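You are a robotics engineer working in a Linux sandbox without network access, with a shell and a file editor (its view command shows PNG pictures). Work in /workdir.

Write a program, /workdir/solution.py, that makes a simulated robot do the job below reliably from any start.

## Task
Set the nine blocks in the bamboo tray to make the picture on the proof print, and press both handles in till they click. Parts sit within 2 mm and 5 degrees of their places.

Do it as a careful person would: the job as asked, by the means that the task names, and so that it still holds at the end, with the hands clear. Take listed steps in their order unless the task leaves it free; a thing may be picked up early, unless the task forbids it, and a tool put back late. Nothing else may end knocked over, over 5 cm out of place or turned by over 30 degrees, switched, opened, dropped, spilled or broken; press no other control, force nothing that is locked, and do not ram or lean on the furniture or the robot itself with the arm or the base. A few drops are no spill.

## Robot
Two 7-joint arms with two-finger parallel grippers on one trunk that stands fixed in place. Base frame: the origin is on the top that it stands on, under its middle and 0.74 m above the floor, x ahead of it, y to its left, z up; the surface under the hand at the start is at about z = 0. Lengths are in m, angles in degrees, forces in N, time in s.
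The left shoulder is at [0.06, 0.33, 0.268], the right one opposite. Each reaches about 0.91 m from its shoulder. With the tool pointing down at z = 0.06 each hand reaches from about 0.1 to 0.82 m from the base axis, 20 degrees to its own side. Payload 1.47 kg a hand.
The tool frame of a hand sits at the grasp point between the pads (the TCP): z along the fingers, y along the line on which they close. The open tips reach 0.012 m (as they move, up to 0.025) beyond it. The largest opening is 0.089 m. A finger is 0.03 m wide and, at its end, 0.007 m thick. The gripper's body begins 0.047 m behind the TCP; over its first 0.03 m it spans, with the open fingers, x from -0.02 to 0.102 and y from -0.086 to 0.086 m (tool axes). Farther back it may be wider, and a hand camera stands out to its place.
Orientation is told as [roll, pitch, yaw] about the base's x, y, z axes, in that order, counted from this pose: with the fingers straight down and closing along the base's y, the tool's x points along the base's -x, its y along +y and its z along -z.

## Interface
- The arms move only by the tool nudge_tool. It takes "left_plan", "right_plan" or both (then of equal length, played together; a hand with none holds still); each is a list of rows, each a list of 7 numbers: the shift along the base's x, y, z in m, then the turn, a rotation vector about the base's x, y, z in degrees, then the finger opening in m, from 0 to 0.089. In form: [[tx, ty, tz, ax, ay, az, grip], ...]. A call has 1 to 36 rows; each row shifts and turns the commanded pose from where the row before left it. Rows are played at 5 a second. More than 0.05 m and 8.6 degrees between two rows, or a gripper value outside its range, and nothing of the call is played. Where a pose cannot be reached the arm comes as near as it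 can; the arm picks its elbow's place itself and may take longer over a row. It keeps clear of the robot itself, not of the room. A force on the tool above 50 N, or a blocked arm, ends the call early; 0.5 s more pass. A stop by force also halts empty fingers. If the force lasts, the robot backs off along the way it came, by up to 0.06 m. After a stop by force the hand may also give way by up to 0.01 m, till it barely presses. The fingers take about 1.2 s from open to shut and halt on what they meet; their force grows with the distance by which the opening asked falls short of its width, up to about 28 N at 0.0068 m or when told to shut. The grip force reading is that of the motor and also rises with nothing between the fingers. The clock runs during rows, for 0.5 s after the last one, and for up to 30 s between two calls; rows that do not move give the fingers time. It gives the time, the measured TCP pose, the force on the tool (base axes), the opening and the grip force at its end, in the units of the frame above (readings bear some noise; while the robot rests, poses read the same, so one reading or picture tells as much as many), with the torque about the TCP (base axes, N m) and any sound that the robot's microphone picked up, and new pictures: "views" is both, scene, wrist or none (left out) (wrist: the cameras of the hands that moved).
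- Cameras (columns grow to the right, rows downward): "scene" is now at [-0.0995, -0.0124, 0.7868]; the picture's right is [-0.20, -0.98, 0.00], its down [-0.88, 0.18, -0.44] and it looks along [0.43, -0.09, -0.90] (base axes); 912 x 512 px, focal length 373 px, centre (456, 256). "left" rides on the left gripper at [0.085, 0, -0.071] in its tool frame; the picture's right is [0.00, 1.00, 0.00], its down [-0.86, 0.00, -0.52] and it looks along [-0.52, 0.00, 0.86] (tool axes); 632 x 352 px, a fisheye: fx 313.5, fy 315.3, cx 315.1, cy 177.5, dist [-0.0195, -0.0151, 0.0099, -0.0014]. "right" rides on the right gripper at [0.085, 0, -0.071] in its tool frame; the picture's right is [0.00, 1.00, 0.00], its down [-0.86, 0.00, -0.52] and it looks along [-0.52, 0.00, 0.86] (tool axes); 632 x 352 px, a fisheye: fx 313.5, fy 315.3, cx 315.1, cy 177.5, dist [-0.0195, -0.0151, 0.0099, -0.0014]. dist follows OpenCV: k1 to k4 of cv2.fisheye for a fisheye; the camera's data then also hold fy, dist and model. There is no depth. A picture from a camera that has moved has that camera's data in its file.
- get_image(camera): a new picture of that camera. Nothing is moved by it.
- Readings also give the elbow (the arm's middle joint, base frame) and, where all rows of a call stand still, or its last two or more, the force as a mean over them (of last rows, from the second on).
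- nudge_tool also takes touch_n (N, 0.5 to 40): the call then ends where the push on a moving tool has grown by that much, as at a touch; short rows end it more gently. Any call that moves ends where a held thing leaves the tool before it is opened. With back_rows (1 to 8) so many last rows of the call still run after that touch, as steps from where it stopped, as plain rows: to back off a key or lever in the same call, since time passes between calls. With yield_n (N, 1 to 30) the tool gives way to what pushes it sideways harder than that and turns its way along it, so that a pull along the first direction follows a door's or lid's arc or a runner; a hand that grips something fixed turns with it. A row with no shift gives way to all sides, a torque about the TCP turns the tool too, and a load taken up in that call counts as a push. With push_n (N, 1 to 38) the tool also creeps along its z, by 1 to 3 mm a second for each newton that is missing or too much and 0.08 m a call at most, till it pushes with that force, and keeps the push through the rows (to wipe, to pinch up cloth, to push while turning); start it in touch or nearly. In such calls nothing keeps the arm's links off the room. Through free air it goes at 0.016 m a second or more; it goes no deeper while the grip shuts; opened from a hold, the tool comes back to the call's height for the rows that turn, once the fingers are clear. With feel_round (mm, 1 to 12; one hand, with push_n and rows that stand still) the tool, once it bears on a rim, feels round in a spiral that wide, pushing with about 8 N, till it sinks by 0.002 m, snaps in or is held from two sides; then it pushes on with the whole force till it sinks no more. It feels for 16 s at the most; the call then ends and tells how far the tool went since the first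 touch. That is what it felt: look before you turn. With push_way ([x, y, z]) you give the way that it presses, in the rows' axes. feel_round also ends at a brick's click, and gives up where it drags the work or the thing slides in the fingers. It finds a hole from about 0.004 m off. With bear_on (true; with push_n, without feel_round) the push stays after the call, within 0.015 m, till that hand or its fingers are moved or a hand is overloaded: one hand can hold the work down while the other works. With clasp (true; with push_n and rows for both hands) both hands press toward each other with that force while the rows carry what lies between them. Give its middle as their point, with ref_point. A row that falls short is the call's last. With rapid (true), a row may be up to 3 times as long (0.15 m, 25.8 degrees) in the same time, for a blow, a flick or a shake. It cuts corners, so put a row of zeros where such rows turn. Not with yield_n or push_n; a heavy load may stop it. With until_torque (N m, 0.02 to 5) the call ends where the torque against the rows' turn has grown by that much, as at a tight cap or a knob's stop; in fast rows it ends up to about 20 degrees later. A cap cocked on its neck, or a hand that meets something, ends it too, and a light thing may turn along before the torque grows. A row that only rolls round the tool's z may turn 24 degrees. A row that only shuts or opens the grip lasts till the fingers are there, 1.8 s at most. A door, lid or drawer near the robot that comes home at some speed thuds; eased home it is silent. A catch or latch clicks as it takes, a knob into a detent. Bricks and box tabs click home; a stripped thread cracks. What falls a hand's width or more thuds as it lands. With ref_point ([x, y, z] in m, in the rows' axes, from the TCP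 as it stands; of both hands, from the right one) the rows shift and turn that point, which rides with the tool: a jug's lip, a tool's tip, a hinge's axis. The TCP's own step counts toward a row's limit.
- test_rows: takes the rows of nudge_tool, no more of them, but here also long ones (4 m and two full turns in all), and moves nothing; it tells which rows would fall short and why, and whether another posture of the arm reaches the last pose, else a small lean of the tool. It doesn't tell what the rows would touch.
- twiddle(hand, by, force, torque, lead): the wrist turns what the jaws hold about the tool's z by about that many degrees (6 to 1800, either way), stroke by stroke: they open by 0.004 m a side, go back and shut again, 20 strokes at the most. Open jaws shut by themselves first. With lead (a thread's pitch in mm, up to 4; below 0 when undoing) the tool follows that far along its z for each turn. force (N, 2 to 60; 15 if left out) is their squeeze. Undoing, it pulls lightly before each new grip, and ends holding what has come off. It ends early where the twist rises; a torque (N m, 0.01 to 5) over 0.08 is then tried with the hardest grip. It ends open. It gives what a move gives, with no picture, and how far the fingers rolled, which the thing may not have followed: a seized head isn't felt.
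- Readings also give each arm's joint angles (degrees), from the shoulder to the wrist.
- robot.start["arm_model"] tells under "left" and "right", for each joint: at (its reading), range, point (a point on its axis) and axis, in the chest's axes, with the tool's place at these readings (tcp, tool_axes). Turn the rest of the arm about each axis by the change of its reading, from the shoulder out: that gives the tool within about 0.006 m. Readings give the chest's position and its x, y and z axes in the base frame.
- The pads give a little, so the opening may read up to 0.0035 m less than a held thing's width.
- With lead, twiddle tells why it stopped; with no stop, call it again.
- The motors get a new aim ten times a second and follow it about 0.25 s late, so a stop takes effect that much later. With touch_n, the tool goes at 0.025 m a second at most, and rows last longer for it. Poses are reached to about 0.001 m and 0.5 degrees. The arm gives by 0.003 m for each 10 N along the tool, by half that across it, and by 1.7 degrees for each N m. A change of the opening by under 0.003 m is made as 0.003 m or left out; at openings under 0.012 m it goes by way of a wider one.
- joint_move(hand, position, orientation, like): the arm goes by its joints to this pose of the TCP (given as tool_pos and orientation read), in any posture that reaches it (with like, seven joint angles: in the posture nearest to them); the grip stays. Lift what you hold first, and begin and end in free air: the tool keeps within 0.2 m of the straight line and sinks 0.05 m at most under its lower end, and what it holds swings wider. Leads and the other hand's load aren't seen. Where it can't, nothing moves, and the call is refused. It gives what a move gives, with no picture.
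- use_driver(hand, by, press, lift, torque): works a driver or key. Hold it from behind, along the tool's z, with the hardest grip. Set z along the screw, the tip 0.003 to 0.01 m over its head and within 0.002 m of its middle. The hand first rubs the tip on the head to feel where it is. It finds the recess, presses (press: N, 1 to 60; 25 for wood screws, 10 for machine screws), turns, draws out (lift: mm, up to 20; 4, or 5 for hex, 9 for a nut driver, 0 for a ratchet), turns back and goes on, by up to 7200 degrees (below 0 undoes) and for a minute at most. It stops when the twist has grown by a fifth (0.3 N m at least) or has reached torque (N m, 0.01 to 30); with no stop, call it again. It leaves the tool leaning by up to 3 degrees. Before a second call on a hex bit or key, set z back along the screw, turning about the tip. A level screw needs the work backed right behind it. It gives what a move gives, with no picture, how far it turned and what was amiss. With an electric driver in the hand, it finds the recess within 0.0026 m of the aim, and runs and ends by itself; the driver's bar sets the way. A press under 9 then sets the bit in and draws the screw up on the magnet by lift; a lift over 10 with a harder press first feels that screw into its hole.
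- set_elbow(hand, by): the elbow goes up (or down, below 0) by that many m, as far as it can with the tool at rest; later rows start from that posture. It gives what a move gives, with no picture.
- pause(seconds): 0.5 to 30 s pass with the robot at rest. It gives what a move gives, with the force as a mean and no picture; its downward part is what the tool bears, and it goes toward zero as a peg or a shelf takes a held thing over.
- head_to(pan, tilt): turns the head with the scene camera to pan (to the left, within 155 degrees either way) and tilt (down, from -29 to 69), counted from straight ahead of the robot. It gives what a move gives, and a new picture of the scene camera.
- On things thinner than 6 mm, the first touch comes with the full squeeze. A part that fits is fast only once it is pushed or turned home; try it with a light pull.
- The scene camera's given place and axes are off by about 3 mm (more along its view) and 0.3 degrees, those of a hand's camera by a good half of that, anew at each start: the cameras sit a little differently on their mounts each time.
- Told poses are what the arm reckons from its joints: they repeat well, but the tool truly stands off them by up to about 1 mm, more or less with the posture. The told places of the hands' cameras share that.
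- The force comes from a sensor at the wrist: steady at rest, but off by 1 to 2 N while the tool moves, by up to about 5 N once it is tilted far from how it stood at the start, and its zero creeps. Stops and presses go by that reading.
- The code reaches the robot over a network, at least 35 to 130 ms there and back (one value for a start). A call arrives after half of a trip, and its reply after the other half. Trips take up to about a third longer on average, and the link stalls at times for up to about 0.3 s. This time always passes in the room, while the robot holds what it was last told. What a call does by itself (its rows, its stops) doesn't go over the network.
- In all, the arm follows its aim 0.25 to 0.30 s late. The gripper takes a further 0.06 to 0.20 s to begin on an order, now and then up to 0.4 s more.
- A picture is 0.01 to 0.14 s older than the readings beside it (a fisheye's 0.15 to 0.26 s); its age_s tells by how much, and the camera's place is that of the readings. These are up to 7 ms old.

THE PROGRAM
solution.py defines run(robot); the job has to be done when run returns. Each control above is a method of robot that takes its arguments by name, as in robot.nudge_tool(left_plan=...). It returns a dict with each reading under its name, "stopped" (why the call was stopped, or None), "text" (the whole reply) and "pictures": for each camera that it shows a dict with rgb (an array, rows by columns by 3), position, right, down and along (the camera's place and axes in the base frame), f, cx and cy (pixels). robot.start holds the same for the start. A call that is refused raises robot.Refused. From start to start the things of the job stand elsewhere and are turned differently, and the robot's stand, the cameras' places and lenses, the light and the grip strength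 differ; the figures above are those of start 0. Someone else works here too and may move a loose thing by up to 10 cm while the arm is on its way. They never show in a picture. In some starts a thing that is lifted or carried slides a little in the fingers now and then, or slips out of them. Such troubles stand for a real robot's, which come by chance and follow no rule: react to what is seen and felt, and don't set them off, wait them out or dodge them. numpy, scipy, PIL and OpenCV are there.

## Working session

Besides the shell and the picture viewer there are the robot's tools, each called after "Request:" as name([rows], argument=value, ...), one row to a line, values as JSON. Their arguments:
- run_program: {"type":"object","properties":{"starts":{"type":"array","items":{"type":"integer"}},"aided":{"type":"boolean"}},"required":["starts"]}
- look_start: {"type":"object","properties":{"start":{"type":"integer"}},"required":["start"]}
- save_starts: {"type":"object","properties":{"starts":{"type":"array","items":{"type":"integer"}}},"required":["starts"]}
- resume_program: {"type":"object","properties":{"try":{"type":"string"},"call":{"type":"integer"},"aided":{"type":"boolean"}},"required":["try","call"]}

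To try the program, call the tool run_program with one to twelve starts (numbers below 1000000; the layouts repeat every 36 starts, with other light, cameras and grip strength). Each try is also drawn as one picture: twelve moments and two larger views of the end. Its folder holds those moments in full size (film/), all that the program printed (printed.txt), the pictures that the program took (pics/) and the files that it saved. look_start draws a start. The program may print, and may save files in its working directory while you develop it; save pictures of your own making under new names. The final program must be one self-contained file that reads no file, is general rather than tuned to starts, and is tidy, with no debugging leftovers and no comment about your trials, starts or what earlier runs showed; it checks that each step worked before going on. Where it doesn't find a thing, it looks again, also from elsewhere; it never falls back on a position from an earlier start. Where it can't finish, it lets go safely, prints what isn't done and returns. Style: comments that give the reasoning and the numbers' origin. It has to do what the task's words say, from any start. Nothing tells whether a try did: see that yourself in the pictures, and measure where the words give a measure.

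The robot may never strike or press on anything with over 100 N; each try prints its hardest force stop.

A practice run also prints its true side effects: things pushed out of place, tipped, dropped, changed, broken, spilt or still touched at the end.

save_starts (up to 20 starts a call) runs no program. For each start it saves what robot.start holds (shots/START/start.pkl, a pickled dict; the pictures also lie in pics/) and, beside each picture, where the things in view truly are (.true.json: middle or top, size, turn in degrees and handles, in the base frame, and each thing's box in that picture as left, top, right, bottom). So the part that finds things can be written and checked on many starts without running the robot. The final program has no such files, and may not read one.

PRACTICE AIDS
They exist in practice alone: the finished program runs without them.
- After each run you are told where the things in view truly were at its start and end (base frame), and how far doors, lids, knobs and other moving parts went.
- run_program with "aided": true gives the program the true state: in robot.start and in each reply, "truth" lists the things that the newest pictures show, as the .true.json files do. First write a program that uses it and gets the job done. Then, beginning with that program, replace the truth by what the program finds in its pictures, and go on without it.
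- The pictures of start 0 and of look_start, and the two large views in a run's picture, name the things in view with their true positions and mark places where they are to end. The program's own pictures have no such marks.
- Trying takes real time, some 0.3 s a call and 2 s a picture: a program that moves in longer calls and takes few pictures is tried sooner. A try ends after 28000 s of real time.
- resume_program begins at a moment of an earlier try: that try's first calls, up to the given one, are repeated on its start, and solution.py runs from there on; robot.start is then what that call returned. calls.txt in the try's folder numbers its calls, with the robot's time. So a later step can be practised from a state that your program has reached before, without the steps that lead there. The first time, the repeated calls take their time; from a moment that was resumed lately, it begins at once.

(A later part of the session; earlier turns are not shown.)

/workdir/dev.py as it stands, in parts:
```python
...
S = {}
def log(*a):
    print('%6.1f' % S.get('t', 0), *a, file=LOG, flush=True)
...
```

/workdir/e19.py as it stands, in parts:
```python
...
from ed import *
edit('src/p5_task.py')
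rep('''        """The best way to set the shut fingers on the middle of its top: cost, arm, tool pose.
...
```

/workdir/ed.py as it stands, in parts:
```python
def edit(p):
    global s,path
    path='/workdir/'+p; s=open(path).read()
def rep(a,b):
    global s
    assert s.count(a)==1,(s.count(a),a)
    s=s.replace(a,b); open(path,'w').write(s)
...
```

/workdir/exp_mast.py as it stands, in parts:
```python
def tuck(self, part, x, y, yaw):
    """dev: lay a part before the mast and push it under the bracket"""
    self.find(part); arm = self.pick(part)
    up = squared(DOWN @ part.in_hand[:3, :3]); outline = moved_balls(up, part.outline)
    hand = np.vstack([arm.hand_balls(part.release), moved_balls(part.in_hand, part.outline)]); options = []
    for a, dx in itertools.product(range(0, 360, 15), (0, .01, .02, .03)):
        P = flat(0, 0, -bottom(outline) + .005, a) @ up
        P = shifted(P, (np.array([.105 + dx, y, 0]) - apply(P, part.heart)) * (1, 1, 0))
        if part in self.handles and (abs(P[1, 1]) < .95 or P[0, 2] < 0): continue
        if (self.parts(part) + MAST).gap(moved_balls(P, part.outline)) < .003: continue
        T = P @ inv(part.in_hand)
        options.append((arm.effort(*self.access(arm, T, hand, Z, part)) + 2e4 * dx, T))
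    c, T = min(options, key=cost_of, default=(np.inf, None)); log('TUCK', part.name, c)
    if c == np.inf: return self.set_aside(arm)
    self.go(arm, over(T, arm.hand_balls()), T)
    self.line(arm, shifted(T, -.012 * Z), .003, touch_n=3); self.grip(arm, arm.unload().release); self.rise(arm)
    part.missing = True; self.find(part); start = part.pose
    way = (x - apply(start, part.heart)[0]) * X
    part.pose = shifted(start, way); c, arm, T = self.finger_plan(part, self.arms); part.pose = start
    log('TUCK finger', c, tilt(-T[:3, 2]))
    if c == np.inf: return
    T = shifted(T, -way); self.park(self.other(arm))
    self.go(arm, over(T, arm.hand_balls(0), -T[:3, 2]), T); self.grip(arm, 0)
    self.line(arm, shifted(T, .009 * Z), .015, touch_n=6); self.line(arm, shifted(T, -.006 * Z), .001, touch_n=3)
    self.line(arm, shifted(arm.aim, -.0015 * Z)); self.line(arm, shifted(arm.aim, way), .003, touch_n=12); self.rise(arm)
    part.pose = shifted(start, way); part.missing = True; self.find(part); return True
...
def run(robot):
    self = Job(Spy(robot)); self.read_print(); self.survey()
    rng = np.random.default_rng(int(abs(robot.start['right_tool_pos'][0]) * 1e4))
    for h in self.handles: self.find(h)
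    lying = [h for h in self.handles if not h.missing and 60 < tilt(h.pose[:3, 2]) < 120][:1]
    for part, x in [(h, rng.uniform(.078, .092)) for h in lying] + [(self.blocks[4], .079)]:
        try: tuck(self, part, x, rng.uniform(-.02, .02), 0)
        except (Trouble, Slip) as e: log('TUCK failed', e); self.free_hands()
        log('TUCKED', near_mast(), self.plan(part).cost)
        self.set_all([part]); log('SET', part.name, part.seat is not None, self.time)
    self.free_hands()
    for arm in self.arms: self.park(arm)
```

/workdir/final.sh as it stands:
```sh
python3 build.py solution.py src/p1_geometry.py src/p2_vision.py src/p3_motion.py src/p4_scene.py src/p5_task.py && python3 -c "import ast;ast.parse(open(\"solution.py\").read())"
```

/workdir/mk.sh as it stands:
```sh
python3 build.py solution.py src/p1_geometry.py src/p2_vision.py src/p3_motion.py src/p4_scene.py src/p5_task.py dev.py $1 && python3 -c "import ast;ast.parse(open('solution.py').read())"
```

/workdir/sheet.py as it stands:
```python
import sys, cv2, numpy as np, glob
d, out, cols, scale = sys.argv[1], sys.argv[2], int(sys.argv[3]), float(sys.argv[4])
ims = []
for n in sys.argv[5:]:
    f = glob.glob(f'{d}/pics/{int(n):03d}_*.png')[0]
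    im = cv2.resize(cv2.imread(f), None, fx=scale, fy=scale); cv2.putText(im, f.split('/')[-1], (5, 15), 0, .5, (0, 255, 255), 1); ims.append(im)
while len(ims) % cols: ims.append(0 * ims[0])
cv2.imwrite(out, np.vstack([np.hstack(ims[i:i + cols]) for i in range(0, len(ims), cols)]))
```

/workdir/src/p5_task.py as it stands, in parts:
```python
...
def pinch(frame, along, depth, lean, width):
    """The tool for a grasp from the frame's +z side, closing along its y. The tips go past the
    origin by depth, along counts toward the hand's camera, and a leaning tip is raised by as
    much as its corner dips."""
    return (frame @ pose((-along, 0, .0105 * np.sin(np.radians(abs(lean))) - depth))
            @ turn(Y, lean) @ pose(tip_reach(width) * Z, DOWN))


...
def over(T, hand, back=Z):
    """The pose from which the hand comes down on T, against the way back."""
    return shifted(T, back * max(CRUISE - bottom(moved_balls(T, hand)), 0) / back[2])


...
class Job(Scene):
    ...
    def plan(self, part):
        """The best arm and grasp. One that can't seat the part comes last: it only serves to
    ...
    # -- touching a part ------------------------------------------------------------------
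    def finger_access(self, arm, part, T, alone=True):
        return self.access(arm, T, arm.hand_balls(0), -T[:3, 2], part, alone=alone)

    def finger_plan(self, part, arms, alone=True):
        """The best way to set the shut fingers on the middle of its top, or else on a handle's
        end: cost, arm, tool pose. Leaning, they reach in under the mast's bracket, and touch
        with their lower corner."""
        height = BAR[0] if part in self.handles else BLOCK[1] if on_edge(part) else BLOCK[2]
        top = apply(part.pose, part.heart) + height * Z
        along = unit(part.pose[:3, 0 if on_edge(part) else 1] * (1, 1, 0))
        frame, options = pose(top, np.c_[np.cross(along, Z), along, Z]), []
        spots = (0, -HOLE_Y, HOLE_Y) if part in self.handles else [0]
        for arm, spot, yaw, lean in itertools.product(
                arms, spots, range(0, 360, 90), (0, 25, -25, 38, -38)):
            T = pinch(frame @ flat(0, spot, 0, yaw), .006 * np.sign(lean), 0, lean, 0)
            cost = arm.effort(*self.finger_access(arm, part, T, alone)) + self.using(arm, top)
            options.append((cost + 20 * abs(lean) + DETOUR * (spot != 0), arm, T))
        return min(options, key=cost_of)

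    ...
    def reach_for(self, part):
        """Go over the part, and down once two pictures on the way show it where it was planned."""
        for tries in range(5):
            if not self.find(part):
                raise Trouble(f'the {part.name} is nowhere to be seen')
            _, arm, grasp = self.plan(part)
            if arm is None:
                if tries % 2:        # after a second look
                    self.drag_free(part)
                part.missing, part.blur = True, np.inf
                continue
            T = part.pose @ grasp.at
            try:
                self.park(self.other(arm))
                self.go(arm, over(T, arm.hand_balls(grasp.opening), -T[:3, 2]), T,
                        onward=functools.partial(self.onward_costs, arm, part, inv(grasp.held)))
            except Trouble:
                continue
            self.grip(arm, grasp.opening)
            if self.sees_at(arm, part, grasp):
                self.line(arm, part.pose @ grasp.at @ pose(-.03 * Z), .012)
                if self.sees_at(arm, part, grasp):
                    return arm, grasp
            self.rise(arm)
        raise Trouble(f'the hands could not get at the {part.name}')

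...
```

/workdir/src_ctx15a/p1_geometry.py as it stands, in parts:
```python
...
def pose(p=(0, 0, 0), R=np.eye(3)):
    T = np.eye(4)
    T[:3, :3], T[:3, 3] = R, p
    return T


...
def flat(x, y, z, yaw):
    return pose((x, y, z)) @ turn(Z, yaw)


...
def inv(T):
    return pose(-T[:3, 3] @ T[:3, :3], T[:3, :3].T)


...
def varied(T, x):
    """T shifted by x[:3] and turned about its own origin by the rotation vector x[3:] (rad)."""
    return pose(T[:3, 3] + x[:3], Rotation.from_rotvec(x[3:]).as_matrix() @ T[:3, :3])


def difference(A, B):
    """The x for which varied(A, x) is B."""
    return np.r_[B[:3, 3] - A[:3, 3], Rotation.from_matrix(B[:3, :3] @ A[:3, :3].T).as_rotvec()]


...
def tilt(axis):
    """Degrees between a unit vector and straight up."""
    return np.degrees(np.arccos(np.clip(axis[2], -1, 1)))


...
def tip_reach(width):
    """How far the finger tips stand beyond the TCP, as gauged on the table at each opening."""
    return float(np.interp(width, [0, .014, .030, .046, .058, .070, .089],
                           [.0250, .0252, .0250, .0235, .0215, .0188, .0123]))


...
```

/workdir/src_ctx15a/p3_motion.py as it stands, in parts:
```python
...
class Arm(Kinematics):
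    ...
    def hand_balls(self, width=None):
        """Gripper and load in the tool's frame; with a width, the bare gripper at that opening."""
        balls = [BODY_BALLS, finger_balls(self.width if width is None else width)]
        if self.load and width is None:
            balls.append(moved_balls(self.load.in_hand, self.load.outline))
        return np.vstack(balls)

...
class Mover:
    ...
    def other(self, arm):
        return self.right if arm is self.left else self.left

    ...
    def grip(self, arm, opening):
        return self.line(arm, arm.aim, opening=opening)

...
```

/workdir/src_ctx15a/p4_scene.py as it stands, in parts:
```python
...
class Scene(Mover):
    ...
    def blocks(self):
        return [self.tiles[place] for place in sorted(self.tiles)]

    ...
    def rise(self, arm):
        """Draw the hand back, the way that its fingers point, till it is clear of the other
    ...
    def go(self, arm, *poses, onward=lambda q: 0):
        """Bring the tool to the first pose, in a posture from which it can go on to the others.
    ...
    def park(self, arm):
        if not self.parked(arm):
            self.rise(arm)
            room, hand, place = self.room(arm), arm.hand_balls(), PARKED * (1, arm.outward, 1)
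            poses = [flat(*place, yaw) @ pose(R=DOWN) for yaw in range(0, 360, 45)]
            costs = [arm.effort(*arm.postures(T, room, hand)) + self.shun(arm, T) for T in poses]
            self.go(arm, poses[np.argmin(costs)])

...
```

```bash
cd /workdir && cat > e20.py <<'EOF'
import sys; sys.path.insert(0,'.')
from ed import *
edit('src/p5_task.py')
rep('''    def finger_access(self, arm, part, T, alone=True):
''','''    def come_over(self, arm, T, opening, **options):
        """Bring the empty hand to where it can go down to T along its fingers, with that opening.
        It narrows before it sets out, as a wide hand may not fit there, and widens on arrival."""
        self.rise(arm)
        if arm.opening > opening:
            self.grip(arm, opening)
        self.go(arm, over(T, arm.hand_balls(opening), -T[:3, 2]), T, **options)
        if arm.opening < opening:
            self.grip(arm, opening)

    def finger_access(self, arm, part, T, alone=True):
''')
rep('''        self.go(arm, over(T, arm.hand_balls(0), -T[:3, 2]), T)
        self.grip(arm, 0)
''','''        self.come_over(arm, T, 0)
''')
rep('''            T = part.pose @ grasp.at
            try:
                self.park(self.other(arm))
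                self.go(arm, over(T, arm.hand_balls(grasp.opening), -T[:3, 2]), T,
                        onward=functools.partial(self.onward_costs, arm, part, inv(grasp.held)))
            except Trouble:
                continue
            self.grip(arm, grasp.opening)
''','''            onward = functools.partial(self.onward_costs, arm, part, inv(grasp.held))
            try:
                self.park(self.other(arm))
                self.come_over(arm, part.pose @ grasp.at, grasp.opening, onward=onward)
            except Trouble:
                continue
''')
edit('exp_mast.py')
rep("(0, .01, .02, .03)","(0, .015, .03, .045, .06, .075)")
rep(" + [(self.blocks[4], .079)]","")
rep("lying = [h for h in self.handles if not h.missing and 60 < tilt(h.pose[:3, 2]) < 120][:1]","lying = sorted([h for h in self.handles if not h.missing and 60 < tilt(h.pose[:3, 2]) < 120], key=lambda h: self.plan(h).cost)")
rep("rng.uniform(.078, .092)","rng.uniform(.074, .090)")
EOF
python3 e20.py; awk 'length>100{print FILENAME": "FNR}' src/*.py; grep -n "opening" src/p3_motion.py | cut -c1-140; grep -n "def line" -A30 src/p3_motion.py | cut -d- -f2-
```

```text
36:        self.opening, self.load = OPEN, None         # the opening asked, and the part held
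70:        """Gripper and load in the tool's frame; with a width, the bare gripper at that opening."""
211:            # The pads give by 3.5 mm at most, so an opening 5 mm short has nothing in it.
254:            rows.append([*shift.tolist(), *spin.tolist(), arm.opening])
257:    def line(self, arm, T, step=.02, opening=None, **options):
259:        arm.opening = arm.opening if opening is None else opening
265:    def grip(self, arm, opening):
266:        return self.line(arm, arm.aim, opening=opening)
257:    def line(self, arm, T, step=.02, opening=None, **options):
        """Move the tool straight to T, in rows of about that step, of which a call takes 36."""
        arm.opening = arm.opening if opening is None else opening
        way, turned = apart(arm.aim, T)
        shares = np.linspace(0, 1, min(int(max(way / step, turned / 6)), 35) + 2)[1:]
        poses = [varied(arm.aim, share * difference(arm.aim, T)) for share in shares]
        return self.play(arm, poses, **options)

    def grip(self, arm, opening):
        return self.line(arm, arm.aim, opening=opening)

    def steer(self, arm, T, step=.02, **options):
        """Like line, but make up for how far the tool stands off its aim, some 0.5 mm. That
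        stays the same for as long as the joints keep turning the same way."""
        return self.line(arm, varied(T, difference(arm.tool, arm.aim)), step, **options)
```

```bash
cd /workdir && python3 - <<'EOF'
import sys; sys.path.insert(0,'.')
from ed import *
edit('src/p5_task.py')
rep('''        if arm.opening < opening:
            self.grip(arm, opening)

''','''        self.grip(arm, opening)

''')
EOF
sh mk.sh exp_mast.py && echo built
```

```text
built
```

Request:
run_program(starts=[222,226,221], aided=true)

```text
start 222: the program ran to its end; ended at 1083 s after 462 calls; force stops 0; side effects: none; picture: runs/066_start222/film.png
truly, at the start (base frame, m): bamboo tray middle [0.315, -0.2, 0.019], turned -90.0 degrees; blue picture block middle [0.186, -0.407, 0.017], turned -177.0 degrees; white picture block middle [0.202, 0.105, 0.017], turned 0.0 degrees; yellow picture block middle [0.554, 0.065, 0.006], turned 112.0 degrees; green picture block middle [0.109, -0.582, 0.006], turned 144.0 degrees; red picture block middle [0.461, -0.022, 0.006], turned -179.0 degrees; orange picture block middle [0.349, 0.076, 0.017], turned -50.0 degrees; teal picture block middle [0.407, -0.523, 0.017], turned -72.0 degrees; purple picture block middle [0.28, 0.096, 0.017], turned -88.0 degrees; pink picture block middle [0.271, 0.171, 0.012], turned -5.0 degrees; tray handle middle [0.21, -0.491, 0.018], turned -26.0 degrees; tray handle middle [0.332, -0.594, 0.014], turned -136.0 degrees; proof print middle [0.606, -0.163, 0.133], turned -93.0 degrees; picture work board middle [0.31, -0.2, 0.011], turned -90.0 degrees; white printed t-shirt middle [0.236, 0.466, 0.024], its own corners (two of the hem, then the upper outer ends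) [[0.229, 0.495, 0.001], [0.217, 0.473, 0.001], [0.259, 0.416, 0.001], [0.156, 0.482, 0.007]], the middle of its top edge [0.297, 0.466, 0.01], 23% lying open
truly, at the end (base frame, m): bamboo tray middle [0.315, -0.2, 0.019], turned -90.0 degrees; blue picture block middle [0.186, -0.407, 0.017], turned -177.0 degrees; white picture block middle [0.202, 0.105, 0.017], turned 0.0 degrees; yellow picture block middle [0.554, 0.065, 0.006], turned 112.0 degrees; green picture block middle [0.109, -0.582, 0.006], turned 144.0 degrees; red picture block middle [0.461, -0.022, 0.006], turned -179.0 degrees; orange picture block middle [0.349, 0.076, 0.017], turned -50.0 degrees; teal picture block middle [0.407, -0.523, 0.017], turned -72.0 degrees; purple picture block middle [0.28, 0.096, 0.017], turned -88.0 degrees; pink picture block middle [0.271, 0.171, 0.012], turned -4.0 degrees; tray handle middle [0.315, -0.092, 0.041], turned -90.0 degrees; tray handle middle [0.315, -0.308, 0.041], turned 90.0 degrees; white printed t-shirt middle [0.236, 0.466, 0.024], its own corners (two of the hem, then the upper outer ends) [[0.229, 0.495, 0.001], [0.217, 0.473, 0.001], [0.259, 0.416, 0.001], [0.156, 0.482, 0.007]], the middle of its top edge [0.297, 0.466, 0.01], 23% lying open; picture work board middle [0.31, -0.2, 0.011], turned -90.0 degrees

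start 226: the program ran to its end; ended at 2234 s after 786 calls; force stops 0; side effects: none; picture: runs/066_start226/film.png
truly, at the start (base frame, m): bamboo tray middle [0.346, -0.037, 0.019], turned -90.0 degrees; blue picture block middle [0.447, -0.223, 0.017], turned 175.0 degrees; white picture block middle [0.339, 0.26, 0.017], turned 111.0 degrees; yellow picture block middle [0.416, 0.184, 0.017], turned 104.0 degrees; green picture block middle [0.259, -0.318, 0.017], turned -96.0 degrees; red picture block middle [0.446, 0.306, 0.017], turned 18.0 degrees; orange picture block middle [0.051, 0.162, 0.006], turned -77.0 degrees; teal picture block middle [0.194, -0.186, 0.012], turned 68.0 degrees; purple picture block middle [0.152, 0.211, 0.006], turned 142.0 degrees; pink picture block middle [0.341, 0.168, 0.017], turned -172.0 degrees; tray handle middle [0.203, -0.311, 0.013], turned -180.0 degrees; tray handle middle [0.307, -0.437, 0.007], turned -42.0 degrees; proof print middle [0.594, 0.021, 0.133], turned -95.0 degrees; picture work board middle [0.341, -0.037, 0.011], turned -90.0 degrees
truly, at the end (base frame, m): bamboo tray middle [0.346, -0.037, 0.019], turned -90.0 degrees; blue picture block middle [0.447, -0.223, 0.017], turned 175.0 degrees; white picture block middle [0.339, 0.26, 0.017], turned 111.0 degrees; yellow picture block middle [0.416, 0.184, 0.017], turned 104.0 degrees; green picture block middle [0.259, -0.318, 0.017], turned -96.0 degrees; orange picture block middle [0.051, 0.162, 0.006], turned -77.0 degrees; teal picture block middle [0.193, -0.186, 0.012], turned 69.0 degrees; purple picture block middle [0.152, 0.211, 0.006], turned 142.0 degrees; pink picture block middle [0.341, 0.168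, 0.017], turned -172.0 degrees; tray handle middle [0.068, -0.024, 0.007], turned 1.0 degrees; tray handle middle [0.346, 0.071, 0.041], turned -90.0 degrees

start 221: the program ran to its end; ended at 398 s after 219 calls; force stops 0; side effects: none; picture: runs/066_start221/film.png
truly, at the start (base frame, m): bamboo tray middle [0.315, -0.2, 0.019], turned -90.0 degrees; blue picture block middle [0.187, -0.389, 0.017], turned -148.0 degrees; white picture block middle [0.325, 0.042, 0.017], turned 77.0 degrees; yellow picture block middle [0.452, -0.023, 0.013], turned -12.0 degrees; green picture block middle [0.378, -0.599, 0.006], turned 89.0 degrees; red picture block middle [0.419, 0.049, 0.017], turned -73.0 degrees; orange picture block middle [0.223, 0.069, 0.017], turned 158.0 degrees; teal picture block middle [0.459, -0.346, 0.012], turned -10.0 degrees; purple picture block middle [0.112, -0.049, 0.006], turned -26.0 degrees; pink picture block middle [0.287, 0.16, 0.014], turned -68.0 degrees; tray handle middle [0.405, -0.496, 0.018], turned -6.0 degrees; tray handle middle [0.263, -0.599, 0.007], turned -31.0 degrees; picture work board middle [0.31, -0.2, 0.011], turned -90.0 degrees; proof print middle [0.61, -0.256, 0.133], turned -96.0 degrees
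truly, at the end (base frame, m): bamboo tray middle [0.315, -0.2, 0.019], turned -90.0 degrees; blue picture block middle [0.187, -0.389, 0.017], turned -148.0 degrees; white picture block middle [0.325, 0.042, 0.017], turned 77.0 degrees; yellow picture block middle [0.452, -0.023, 0.013], turned -11.0 degrees; green picture block middle [0.378, -0.599, 0.006], turned 89.0 degrees; red picture block middle [0.419, 0.049, 0.017], turned -73.0 degrees; orange picture block middle [0.223, 0.069, 0.017], turned 158.0 degrees; teal picture block middle [0.459, -0.347, 0.012], turned -10.0 degrees; purple picture block middle [0.112, -0.049, 0.006], turned -26.0 degrees; pink picture block middle [0.287, 0.16, 0.014], turned -69.0 degrees; tray handle middle [0.315, -0.092, 0.041], turned -90.0 degrees; tray handle middle [0.315, -0.308, 0.041], turned -90.0 degrees; white printed t-shirt middle [0.236, 0.466, 0.024], its own corners (two of the hem, then the upper outer ends) [[0.229, 0.495, 0.001], [0.217, 0.473, 0.001], [0.259, 0.416, 0.001], [0.156, 0.482, 0.007]], the middle of its top edge [0.297, 0.466, 0.01], 23% lying open; picture work board middle [0.31, -0.2, 0.011], turned -90.0 degrees
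truly, parts that move: room light switch turns from -7 (shut) to 7 (open) degrees: 7 at the start, 7 to 7 on the way, 7 at the end
```

```bash
cd /workdir && for s in 222 226 221; do echo == $s; grep -E "TUCK|DRAG|NOW|SET|TROUBLE" runs/066_start$s/log.txt | cut -c1-170 | uniq -f1 | head -24; done
```

```text
== 222
  99.9 TUCK handle 1 1148.3760397735812
 122.2 TUCK finger 1019.5871460833437 37.99999999999999
 154.8 TUCKED [('tray h', [0.127, 0.075, 0.007], 90)] 370.0
 177.2   TROUBLE the block that does not lie face up is nowhere to be seen
 300.5 SET handle 1 True 300.5
 329.1 TUCK handle 2 1167.197121979539
 349.9 TUCK finger 681.512988228083 24.99999999999999
 375.9 TUCKED [('tray h', [0.073, -0.005, 0.007], 90)] inf
 386.6 DRAG handle 2 [ 0.086 -0.002  0.007] cost 904 lean 38 [('tray h', [0.073, -0.005, 0.007], 90)]
 386.6   DRAG handle 2 (0.0712 -0.0071 0.0070 y19.1 t89.9) err -1.8 -2.1 0.0 yaw 0.1 tilt 90
 432.4 DRAGGED by [ 0.032 -0.032  0.   ]
 438.0 NOW [('tray h', [0.077, -0.017, 0.007], 90)]
 454.4 DRAG handle 2 [ 0.091 -0.016  0.007] cost 682 lean 25 [('tray h', [0.077, -0.017, 0.007], 90)]
 454.4   DRAG handle 2 (0.0756 -0.0196 0.0071 y14.3 t89.9) err -1.4 -2.6 0.1 yaw 0.3 tilt 90
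 500.0 DRAGGED by [ 0.032 -0.032  0.   ]
 505.7 NOW [('tray h', [0.077, -0.018, 0.007], 90)]
 518.6   TROUBLE the hands could not get at the handle 2
 560.3 DRAG handle 2 [ 0.093 -0.015  0.007] cost 667 lean 25 [('tray h', [0.077, -0.018, 0.007], 90)]
 560.3   DRAG handle 2 (0.0780 -0.0192 0.0069 y14.1 t90.0) err 1.0 -1.2 -0.1 yaw 0.1 tilt 90
 607.0 DRAGGED by [ 0.032 -0.032  0.   ]
 614.3 NOW [('tray h', [0.077, -0.019, 0.007], 90)]
 631.6 DRAG handle 2 [ 0.091 -0.016  0.007] cost 704 lean 25 [('tray h', [0.077, -0.019, 0.007], 90)]
 631.6   DRAG handle 2 (0.0763 -0.0196 0.0069 y14.2 t90.0) err -0.7 -0.6 -0.1 yaw 0.2 tilt 90
 677.3 DRAGGED by [ 0.032 -0.032  0.   ]
== 226
 102.3 TUCK handle 1 1091.9904876065352
 120.4 TUCK finger 964.5100873788986 37.99999999999999
 149.2 TUCKED [('tray h', [0.072, 0.007, 0.007], 90)] inf
 159.8 DRAG handle 1 [0.086 0.011 0.007] cost 719 lean 25 [('tray h', [0.072, 0.007, 0.007], 90)]
 159.8   DRAG handle 1 (0.0711 0.0069 0.0070 y16.5 t89.9) err -0.9 -0.1 -0.0 yaw 0.5 tilt 90
 208.7 DRAGGED by [0.    0.045 0.   ]
 212.0 NOW [('tray h', [0.071, 0.009, 0.007], 90)]
 223.8 DRAG handle 1 [0.084 0.013 0.007] cost 728 lean 25 [('tray h', [0.071, 0.009, 0.007], 90)]
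 223.8   DRAG handle 1 (0.0694 0.0087 0.0066 y16.3 t90.0) err -1.6 -0.3 -0.4 yaw 0.3 tilt 90
 270.1 DRAGGED by [0.    0.045 0.   ]
 273.2 NOW [('tray h', [0.066, 0.016, 0.007], 90)]
 279.3   TROUBLE the hands could not get at the handle 1
 295.1 DRAG handle 1 [0.081 0.02  0.007] cost 752 lean 25 [('tray h', [0.066, 0.016, 0.007], 90)]
 295.1   DRAG handle 1 (0.0656 0.0158 0.0072 y15.9 t90.0) err -0.4 -0.2 0.2 yaw -0.1 tilt 90
 341.3 DRAGGED by [0.    0.045 0.   ]
 347.7 NOW [('tray h', [0.066, 0.019, 0.007], 90)]
 365.1 DRAG handle 1 [0.08  0.022 0.007] cost 763 lean 25 [('tray h', [0.066, 0.019, 0.007], 90)]
 365.1   DRAG handle 1 (0.0650 0.0174 0.0070 y16.3 t89.9) err -1.0 -1.6 0.0 yaw 0.3 tilt 90
 411.9 DRAGGED by [0.    0.045 0.   ]
 416.6 NOW [('tray h', [0.065, 0.02, 0.007], 90)]
 423.3   TROUBLE the hands could not get at the handle 1
 454.7 DRAG handle 1 [0.079 0.023 0.007] cost 813 lean 25 [('tray h', [0.065, 0.02, 0.007], 90)]
 454.7   DRAG handle 1 (0.0640 0.0189 0.0068 y16.1 t90.1) err -1.0 -1.1 -0.2 yaw 0.1 tilt 90
 502.6 DRAGGED by [0.032 0.032 0.   ]
== 221
 111.8 TUCK handle 1 inf
 111.8   SET ASIDE handle 1
 122.4 TUCKED [('purple', [0.112, -0.049, 0.006], 0)] 370.0
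 219.2 SET handle 1 True 219.2
 257.3 TUCK handle 2 inf
 257.3   SET ASIDE handle 2
 267.6 TUCKED [('purple', [0.112, -0.049, 0.006], 0)] 1170.0
 384.5 SET handle 2 True 384.5
```

```bash
cd /workdir && cp exp_mast.py exp_mast2.py && cat >> exp_mast2.py <<'EOF'
_fo = Job.finger_on
def finger_on(self, part, arms, alone=True):
    c, arm, T = self.finger_plan(part, arms, alone); idle = arm.force
    arm, h = _fo(self, part, arms, alone)
    tip = inv(part.pose) @ arm.tool @ pose(tip_reach(0) * Z)
    log('ON height %.1f' % (1e3 * h), 'force', arm.force, 'tip in part', np.round(1e3 * tip[:3, 3], 1), 'z', np.round(tip[:3, 2], 2), 'y', np.round(tip[:3, 1], 2))
    S['watch'] = arm; self.robot.get_image(camera=arm.side)
    return arm, h
Job.finger_on = finger_on
_line = Job.line
def line(self, arm, T, step=.02, opening=None, **o):
    if S.get('watch') is arm and o.get('touch_n') == 12:
        a = arm.aim; log('PRESSED', np.round(1e3 * arm.tool[:3, 3], 1), arm.force)
        for s in (.2, .5, 1):
            r = _line(self, arm, varied(a, s * difference(a, T)), step, **o); log('PRESSED at', s, np.round(1e3 * arm.tool[:3, 3], 1), arm.force, bool(r['stopped']))
            self.robot.get_image(camera=arm.side)
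        S['watch'] = None; S['drags'] = S.get('drags', 0) + 1
        return r
    return _line(self, arm, T, step, opening, **o)
Job.line = line
class Enough(Exception): pass
_df2 = Job.drag_free
def drag_free(self, part):
    _df2(self, part)
    if S.get('drags', 0) >= 2: raise Enough
Job.drag_free = drag_free
_r5 = run
def run(robot):
    with contextlib.suppress(Enough): _r5(robot)
EOF
sh mk.sh exp_mast2.py && echo built
```

```text
built
```

Request:
run_program(starts=[226], aided=true)

```text
start 226: the program ran to its end; ended at 279 s after 112 calls; force stops 0; side effects: none; picture: runs/067_start226/film.png
truly, at the start (base frame, m): bamboo tray middle [0.346, -0.037, 0.019], turned -90.0 degrees; blue picture block middle [0.447, -0.223, 0.017], turned 175.0 degrees; white picture block middle [0.339, 0.26, 0.017], turned 111.0 degrees; yellow picture block middle [0.416, 0.184, 0.017], turned 104.0 degrees; green picture block middle [0.259, -0.318, 0.017], turned -96.0 degrees; red picture block middle [0.446, 0.306, 0.017], turned 18.0 degrees; orange picture block middle [0.051, 0.162, 0.006], turned -77.0 degrees; teal picture block middle [0.194, -0.186, 0.012], turned 68.0 degrees; purple picture block middle [0.152, 0.211, 0.006], turned 142.0 degrees; pink picture block middle [0.341, 0.168, 0.017], turned -172.0 degrees; tray handle middle [0.203, -0.311, 0.013], turned -180.0 degrees; tray handle middle [0.307, -0.437, 0.007], turned -42.0 degrees; proof print middle [0.594, 0.021, 0.133], turned -95.0 degrees; picture work board middle [0.341, -0.037, 0.011], turned -90.0 degrees
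truly, at the end (base frame, m): bamboo tray middle [0.346, -0.037, 0.019], turned -90.0 degrees; blue picture block middle [0.447, -0.223, 0.017], turned 175.0 degrees; white picture block middle [0.339, 0.26, 0.017], turned 111.0 degrees; yellow picture block middle [0.416, 0.184, 0.017], turned 104.0 degrees; green picture block middle [0.259, -0.318, 0.017], turned -96.0 degrees; red picture block middle [0.446, 0.306, 0.017], turned 18.0 degrees; orange picture block middle [0.051, 0.162, 0.006], turned -77.0 degrees; teal picture block middle [0.194, -0.186, 0.012], turned 68.0 degrees; purple picture block middle [0.152, 0.211, 0.006], turned 142.0 degrees; pink picture block middle [0.341, 0.168, 0.017], turned -172.0 degrees; tray handle middle [0.203, -0.311, 0.013], turned -180.0 degrees; tray handle middle [0.067, 0.016, 0.007], turned -3.0 degrees; picture work board middle [0.341, -0.037, 0.011], turned -90.0 degrees
```

```bash
cd /workdir && grep -E "TUCK|DRAG|NOW|SET|TROUBLE|ON h|PRESSED" runs/067_start226/log.txt | cut -c1-170 | head -30; ls runs/067_start226/pics/*.png | tail -n 14 | xargs -n1 basename | tr '\n' ' '
```

```text
  98.4 TUCK handle 1 1091.821276906913
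 119.0 TUCK finger 965.0642659183437 37.99999999999999
 148.4 TUCKED [('tray h', [0.07, 0.01, 0.007], 90)] inf
 159.8 DRAG handle 1 [0.084 0.009 0.007] cost 692 lean 25 [('tray h', [0.07, 0.01, 0.007], 90)]
 159.8   DRAG handle 1 (0.0686 0.0101 0.0068 y-3.5 t90.0) err -1.4 0.1 -0.2 yaw -0.5 tilt 90
 200.7 ON height 1.3 force [-0.4 -0.3 -0.6] tip in part [-12.7  -0.2  10.1] z [ 0.91  0.   -0.42] y [ 0. -1.  0.]
 201.6 PRESSED [89.3  8.6 42.1] [-0.8  0.4  2.8]
 203.1 PRESSED at 0.2 [94.6 15.5 40.9] [-0.6 -0.4 -0.4] False
 204.8 PRESSED at 0.5 [105.5  24.7  40.9] [-0.8 -0.5 -0.4] False
 207.2 PRESSED at 1 [120.7  40.8  40.9] [-0.8 -0.4 -0.5] False
 210.1 DRAGGED by [0.032 0.032 0.   ]
 213.3 NOW [('tray h', [0.069, 0.01, 0.007], 90)]
 225.1 DRAG handle 1 [0.084 0.009 0.007] cost 687 lean 25 [('tray h', [0.069, 0.01, 0.007], 90)]
 225.1   DRAG handle 1 (0.0681 0.0095 0.0070 y-3.5 t89.9) err -0.9 -0.5 -0.0 yaw -0.5 tilt 90
 263.5 ON height 1.5 force [-0.8 -0.1 -0.3] tip in part [-12.9  -0.6   9.7] z [ 0.91  0.   -0.42] y [ 0. -1.  0.]
 264.4 PRESSED [88.4  7.5 42.4] [-0.7  0.6  3.6]
 265.9 PRESSED at 0.2 [94.3 15.  41. ] [-0.7 -0.3 -0.2] False
 267.6 PRESSED at 0.5 [103.7  23.5  41.2] [-0.8 -0.2 -0.2] False
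 270.0 PRESSED at 1 [119.6  40.1  40.9] [-0.8 -0.4 -0.2] False
 272.1 DRAGGED by [0.032 0.032 0.   ]
 278.8 NOW [('tray h', [0.067, 0.016, 0.007], 90)]
088_left.png 092_left.png 100_left.png 104_left.png 106_left.png 108_left.png 113_left.png 116_left.png 120_left.png 126_left.png 129_left.png 131_left.png 134_left.png 139_left.png 
```

```bash
cd /workdir && grep -n -i "finger_on" -A4 dev.py | cut -c1-200 | head -12; grep -h -i -E "FINGER|HEIGHT" runs/053_start190/log.txt runs/048_start30/log.txt | cut -c1-120 | head -14; python3 sheet.py runs/067_start226 s.png 2 .8 100 104
```

```text
87:wrap('finger_on', after=lambda s, r, p, *a: S.setdefault('proud', []).append(round(1e3 * r[1], 1)))
88-wrap('drag_free', before=lambda s, p: log('  DRAG', short(p), ps(p.pose), truth_err(p, p.pose)), after=lambda s, r, p: log('  dragged to', ps(p.pose)))
89-wrap('note_seat', before=lambda s, p, seat: log('  SEAT' if seat is not None else '  UNSEAT', short(p), truth_err(p, s.tray.pose @ seat) if seat is not None else ''))
90-wrap('drops_in', after=lambda s, r, a, seat: log('  drops in', r))
91-wrap('inspect', before=lambda s: (log('== INSPECT'), S.update(proud=[])), after=lambda s, r: log('  PROUD', np.array(S['proud'])))
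1002.9   TROUBLE the block in row 2, column 1 slipped out of the fingers
1794.0   TROUBLE the handle 2 slipped out of the fingers
1992.6 END views 192 real 1821 {'right arm has no posture for i': 1, 'joint_move was refused: it fou': 1, 'block that do
```

View /workdir/s.png

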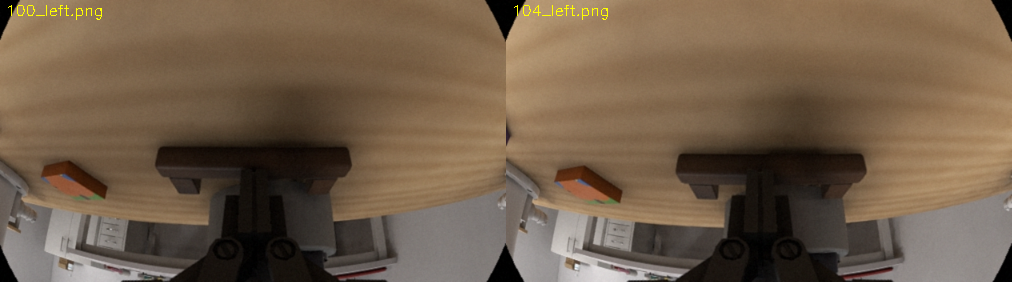

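```bash
cd /workdir && grep -h "PROUD" runs/04[678]*/log.txt | cut -c1-90 | head -5; python3 - <<'EOF'
import sys; sys.path.insert(0,'.')
from ed import *
edit('src/p5_task.py')
rep('''        end: cost, arm, tool pose. Leaning, they reach in under the mast's bracket, and touch
        with their lower corner."""
''','''        end: cost, arm, tool pose. Leaning, they reach in under the mast's bracket, and touch
        with their lower corner, which is 12 mm off their middle."""
''')
rep(".006 * np.sign(lean)",".012 * np.sign(lean)")
EOF
sh mk.sh exp_mast2.py && echo built
```

```text
1544.6   PROUD []
 937.6   PROUD [0.9 0.7 0.8 1.  0.8 0.5 0.9 0.7 0.5]
1336.4   PROUD [1.1 1.  0.5 1.5 1.1 0.7 1.7 1.4 1.1]
 746.3   PROUD [ 0.8  0.9  0.9  0.5  0.7  0.6  0.5  0.3 -0.5]
1028.1   PROUD [0.7 0.6 0.9 0.8 0.9 1.  0.9 0.9 0.1]
built
```

Request:
run_program(starts=[226], aided=true)

```text
start 226: the program ran to its end; ended at 456 s after 250 calls; force stops 0; side effects: none; picture: runs/068_start226/film.png
truly, at the start (base frame, m): bamboo tray middle [0.346, -0.037, 0.019], turned -90.0 degrees; blue picture block middle [0.447, -0.223, 0.017], turned 175.0 degrees; white picture block middle [0.339, 0.26, 0.017], turned 111.0 degrees; yellow picture block middle [0.416, 0.184, 0.017], turned 104.0 degrees; green picture block middle [0.259, -0.318, 0.017], turned -96.0 degrees; red picture block middle [0.446, 0.306, 0.017], turned 18.0 degrees; orange picture block middle [0.051, 0.162, 0.006], turned -77.0 degrees; teal picture block middle [0.194, -0.186, 0.012], turned 68.0 degrees; purple picture block middle [0.152, 0.211, 0.006], turned 142.0 degrees; pink picture block middle [0.341, 0.168, 0.017], turned -172.0 degrees; tray handle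 middle [0.203, -0.311, 0.013], turned -180.0 degrees; tray handle middle [0.307, -0.437, 0.007], turned -42.0 degrees; proof print middle [0.594, 0.021, 0.133], turned -95.0 degrees; picture work board middle [0.341, -0.037, 0.011], turned -90.0 degrees
truly, at the end (base frame, m): bamboo tray middle [0.346, -0.037, 0.019], turned -90.0 degrees; blue picture block middle [0.447, -0.223, 0.017], turned 175.0 degrees; white picture block middle [0.339, 0.26, 0.017], turned 111.0 degrees; yellow picture block middle [0.416, 0.184, 0.017], turned 104.0 degrees; green picture block middle [0.259, -0.318, 0.017], turned -96.0 degrees; red picture block middle [0.446, 0.306, 0.017], turned 18.0 degrees; orange picture block middle [0.051, 0.162, 0.006], turned -77.0 degrees; teal picture block middle [0.193, -0.186, 0.012], turned 69.0 degrees; purple picture block middle [0.152, 0.211, 0.006], turned 142.0 degrees; pink picture block middle [0.341, 0.168, 0.017], turned -172.0 degrees; tray handle middle [0.347, -0.145, 0.041], turned 90.0 degrees; tray handle middle [0.346, 0.071, 0.041], turned -90.0 degrees
```

```bash
cd /workdir && grep -E "TUCK|DRAG|NOW|SET|TROUBLE|ON h|PRESSED" runs/068_start226/log.txt | grep -v "  DRAG h.*err" | cut -c1-150 | head -30
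```

```text
  98.0 TUCK handle 2 1088.1548923748944
 116.4 TUCK finger 1667.3692987883 24.99999999999999
 142.2 TUCKED [('tray h', [0.071, 0.011, 0.007], 90)] inf
 151.8 DRAG handle 2 [0.086 0.007 0.007] cost 959 lean 38 [('tray h', [0.071, 0.011, 0.007], 90)]
 192.8 ON height 2.2 force [ 0.1 -0.5 -1. ] tip in part [15.7  0.3  3.5] z [-0.79  0.   -0.62] y [0. 1. 0.]
 193.7 PRESSED [88.9  6.4 42.4] [-0.2 -1.8  3.1]
 195.2 PRESSED at 0.2 [94.7 12.1 42.3] [-1.1 -5.1  8.5] False
 196.9 PRESSED at 0.5 [104.5  22.1  42.4] [-0.6 -3.2  4.9] False
 199.3 PRESSED at 1 [120.3  38.1  42.3] [-1.6 -2.1  4.6] False
 201.6 DRAGGED by [0.032 0.032 0.   ]
 204.9 NOW [('tray h', [0.103, 0.043, 0.007], 90)]
 300.0 SET handle 2 True 300.0
 323.5 TUCK handle 1 1118.502027649061
 342.3 TUCK finger 1809.6047417127834 24.99999999999999
 349.9   TROUBLE the left arm has no posture for it
 349.9 TUCK failed the left arm has no posture for it
 349.9 TUCKED [('tray h', [0.135, -0.014, 0.007], 90)] 433.5636912724417
 447.5 SET handle 1 True 447.5
```

```bash
cd /workdir && export OMP_NUM_THREADS=1 && python3 - <<'EOF'
import sys; sys.path.insert(0,'.')
from ed import *
edit('src/p5_task.py')
rep('''        with their lower corner, which is 12 mm off their middle."""
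''','''        with their lower corner: as felt, 12 mm off their middle and 1 mm lower than in a pinch."""
''')
rep('''            T = pinch(frame @ flat(0, spot, 0, yaw), .012 * np.sign(lean), 0, lean, 0)
''','''            at = frame @ flat(0, spot, .001 * (lean != 0), yaw)
            T = pinch(at, .012 * np.sign(lean), 0, lean, 0)
''')
EOF
awk 'length>100{print FILENAME": "FNR}' src/*.py; (python3 t_mast.py h 200 > tmp/mh.log 2>&1 & python3 t_mast.py b 200 > tmp/mb.log 2>&1; wait); tail -n 4 tmp/mh.log; tail -n 3 tmp/mb.log; sh mk.sh exp_mast.py && echo built
```

```text
h {'grasp': 64, 'old finger 1 new 1 way 1 hand 1': 6, 'old finger 0 new 1 way 1 hand 1': 8}
b {'grasp': 201, 'old finger 1 new 1 way 1 hand 1': 3}
built
```

Request:
run_program(starts=[222,223], aided=true)

```text
start 222: the program ran to its end; ended at 567 s after 282 calls; force stops 0; side effects: none; picture: runs/069_start222/film.png
truly, at the start (base frame, m): bamboo tray middle [0.315, -0.2, 0.019], turned -90.0 degrees; blue picture block middle [0.186, -0.407, 0.017], turned -177.0 degrees; white picture block middle [0.202, 0.105, 0.017], turned 0.0 degrees; yellow picture block middle [0.554, 0.065, 0.006], turned 112.0 degrees; green picture block middle [0.109, -0.582, 0.006], turned 144.0 degrees; red picture block middle [0.461, -0.022, 0.006], turned -179.0 degrees; orange picture block middle [0.349, 0.076, 0.017], turned -50.0 degrees; teal picture block middle [0.407, -0.523, 0.017], turned -72.0 degrees; purple picture block middle [0.28, 0.096, 0.017], turned -88.0 degrees; pink picture block middle [0.271, 0.171, 0.012], turned -5.0 degrees; tray handle middle [0.21, -0.491, 0.018], turned -26.0 degrees; tray handle middle [0.332, -0.594, 0.014], turned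 -136.0 degrees; proof print middle [0.606, -0.163, 0.133], turned -93.0 degrees; picture work board middle [0.31, -0.2, 0.011], turned -90.0 degrees; white printed t-shirt middle [0.236, 0.466, 0.024], its own corners (two of the hem, then the upper outer ends) [[0.229, 0.495, 0.001], [0.217, 0.473, 0.001], [0.259, 0.416, 0.001], [0.156, 0.482, 0.007]], the middle of its top edge [0.297, 0.466, 0.01], 23% lying open
truly, at the end (base frame, m): bamboo tray middle [0.315, -0.2, 0.019], turned -90.0 degrees; blue picture block middle [0.186, -0.407, 0.017], turned -177.0 degrees; white picture block middle [0.202, 0.105, 0.017], turned 0.0 degrees; yellow picture block middle [0.554, 0.065, 0.006], turned 112.0 degrees; green picture block middle [0.109, -0.582, 0.006], turned 144.0 degrees; red picture block middle [0.461, -0.022, 0.006], turned -179.0 degrees; orange picture block middle [0.349, 0.076, 0.017], turned -50.0 degrees; teal picture block middle [0.407, -0.523, 0.017], turned -72.0 degrees; purple picture block middle [0.28, 0.096, 0.017], turned -88.0 degrees; pink picture block middle [0.271, 0.171, 0.012], turned -4.0 degrees; tray handle middle [0.315, -0.092, 0.041], turned 90.0 degrees; tray handle middle [0.315, -0.308, 0.041], turned 90.0 degrees; white printed t-shirt middle [0.236, 0.466, 0.024], its own corners (two of the hem, then the upper outer ends) [[0.229, 0.495, 0.001], [0.217, 0.473, 0.001], [0.259, 0.416, 0.001], [0.156, 0.482, 0.007]], the middle of its top edge [0.297, 0.466, 0.01], 23% lying open; picture work board middle [0.31, -0.2, 0.011], turned -90.0 degrees

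start 223: the program ran to its end; ended at 554 s after 272 calls; force stops 0; side effects: none; picture: runs/069_start223/film.png
truly, at the start (base frame, m): bamboo tray middle [0.326, -0.027, 0.019], turned -90.0 degrees; blue picture block middle [0.332, -0.391, 0.013], turned 171.0 degrees; white picture block middle [0.255, 0.321, 0.017], turned -48.0 degrees; yellow picture block middle [0.43, 0.199, 0.017], turned -119.0 degrees; green picture block middle [0.188, -0.294, 0.015], turned 15.0 degrees; red picture block middle [0.353, 0.313, 0.017], turned 145.0 degrees; orange picture block middle [0.216, 0.232, 0.017], turned 76.0 degrees; teal picture block middle [0.434, -0.195, 0.017], turned -162.0 degrees; purple picture block middle [0.088, 0.147, 0.006], turned -13.0 degrees; pink picture block middle [0.334, 0.198, 0.017], turned 144.0 degrees; tray handle middle [0.147, -0.162, 0.007], turned 4.0 degrees; tray handle middle [0.403, -0.299, 0.018], turned -177.0 degrees; proof print middle [0.59, 0.017, 0.133], turned -87.0 degrees; picture work board middle [0.321, -0.027, 0.011], turned -90.0 degrees
truly, at the end (base frame, m): bamboo tray middle [0.326, -0.027, 0.019], turned -90.0 degrees; blue picture block middle [0.332, -0.392, 0.013], turned 172.0 degrees; white picture block middle [0.255, 0.321, 0.017], turned -48.0 degrees; yellow picture block middle [0.43, 0.199, 0.017], turned -119.0 degrees; green picture block middle [0.188, -0.294, 0.015], turned 14.0 degrees; red picture block middle [0.353, 0.313, 0.017], turned 145.0 degrees; orange picture block middle [0.216, 0.232, 0.017], turned 76.0 degrees; teal picture block middle [0.435, -0.195, 0.017], turned -162.0 degrees; purple picture block middle [0.088, 0.147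, 0.006], turned -13.0 degrees; pink picture block middle [0.334, 0.198, 0.017], turned 144.0 degrees; tray handle middle [0.326, -0.135, 0.041], turned 90.0 degrees; tray handle middle [0.326, 0.081, 0.041], turned -90.0 degrees
```

```bash
cd /workdir && for s in 222 223; do echo == $s; grep -E "TUCKED|TUCK f|DRAG|NOW|SET|TROUBLE" runs/069_start$s/log.txt | grep -v "  DRAG h.*err" | cut -c1-130 | uniq -f1 | head -20; done
```

```text
== 222
 110.9 TUCK finger 1952.0580093134188 37.99999999999999
 134.7 TUCKED [('tray h', [0.067, 0.012, 0.007], 90)] inf
 157.1   TROUBLE the block that does not lie face up is nowhere to be seen
 165.5 DRAG handle 1 [0.08  0.015 0.007] cost 1065 lean 38 [('tray h', [0.067, 0.012, 0.007], 90)]
 212.6 DRAGGED by [0.    0.045 0.   ]
 220.2 NOW [('tray h', [0.068, 0.056, 0.007], 90)]
 325.2 SET handle 1 True 325.2
 370.3 TUCK finger 986.710934387697 37.99999999999999
 394.3 TUCKED [('tray h', [0.093, 0.002, 0.007], 90)] inf
 406.2 DRAG handle 2 [0.108 0.003 0.007] cost 538 lean 25 [('tray h', [0.093, 0.002, 0.007], 90)]
 451.6 DRAGGED by [ 0.032 -0.032  0.   ]
 459.0 NOW [('tray h', [0.122, -0.029, 0.007], 90)]
 558.9 SET handle 2 True 558.9
== 223
  94.5 TUCK finger 994.7194675343023 37.99999999999999
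 117.2 TUCKED [('tray h', [0.085, -0.002, 0.007], 90)] inf
 125.3 DRAG handle 2 [ 0.098 -0.008  0.007] cost 671 lean 25 [('tray h', [0.085, -0.002, 0.007], 90)]
 170.3 DRAGGED by [0.045 0.    0.   ]
 174.5 NOW [('tray h', [0.088, -0.002, 0.007], 90)]
 187.1 DRAG handle 2 [ 0.101 -0.007  0.007] cost 666 lean 25 [('tray h', [0.088, -0.002, 0.007], 90)]
 227.8   TROUBLE the finger did not meet the handle 2
 327.6 SET handle 2 True 327.6
 374.2 TUCK finger 975.6612444568106 37.99999999999999
 399.5 TUCKED [('tray h', [0.075, 0.002, 0.007], 90)] inf
 407.5 DRAG handle 1 [ 0.089 -0.     0.007] cost 711 lean 25 [('tray h', [0.075, 0.002, 0.007], 90)]
 447.3 DRAGGED by [0.032 0.032 0.   ]
 450.2 NOW [('tray h', [0.107, 0.033, 0.007], 90)]
 515.4   TROUBLE joint_move was refused: it found no way there; nothing moved
 546.2 SET handle 1 True 546.2
```

```bash
cd /workdir && sh final.sh && cp solution.py final_ctx15b.py && wc -l solution.py && awk 'length>100' solution.py | wc -l && grep -c -E "Spy|truth|pickle" solution.py; diff final_ctx15a.py solution.py | grep '^>' | cut -c3-
```

```text
2484 solution.py
0
0
    def come_over(self, arm, T, opening, **options):
        """Bring the empty hand to where it can go down to T along its fingers, with that opening.
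        It narrows before it sets out, as a wide hand may not fit there, and widens on arrival."""
        self.rise(arm)
        if arm.opening > opening:
            self.grip(arm, opening)
        self.go(arm, over(T, arm.hand_balls(opening), -T[:3, 2]), T, **options)
        self.grip(arm, opening)

    def finger_access(self, arm, part, T, alone=True):
        return self.access(arm, T, arm.hand_balls(0), -T[:3, 2], part, alone=alone)

        """The best way to set the shut fingers on the middle of its top, or else on a handle's
        end: cost, arm, tool pose. Leaning, they reach in under the mast's bracket, and touch
        with their lower corner: as felt, 12 mm off their middle and 1 mm lower than in a pinch."""
        spots = (0, -HOLE_Y, HOLE_Y) if part in self.handles else [0]
        for arm, spot, yaw, lean in itertools.product(
                arms, spots, range(0, 360, 90), (0, 25, -25, 38, -38)):
            at = frame @ flat(0, spot, .001 * (lean != 0), yaw)
            T = pinch(at, .012 * np.sign(lean), 0, lean, 0)
            cost = arm.effort(*self.finger_access(arm, part, T, alone)) + self.using(arm, top)
            options.append((cost + 20 * abs(lean) + DETOUR * (spot != 0), arm, T))
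        self.come_over(arm, T, 0)
        _, arm, T = self.finger_plan(part, self.arms)
            ends, _ = self.finger_access(arm, part, shifted(T, way))
            if len(ends) and gap > min(others.gap(outline), 0) - .001:
        self.finger_on(part, [arm])
            onward = functools.partial(self.onward_costs, arm, part, inv(grasp.held))
                self.come_over(arm, part.pose @ grasp.at, grasp.opening, onward=onward)
```

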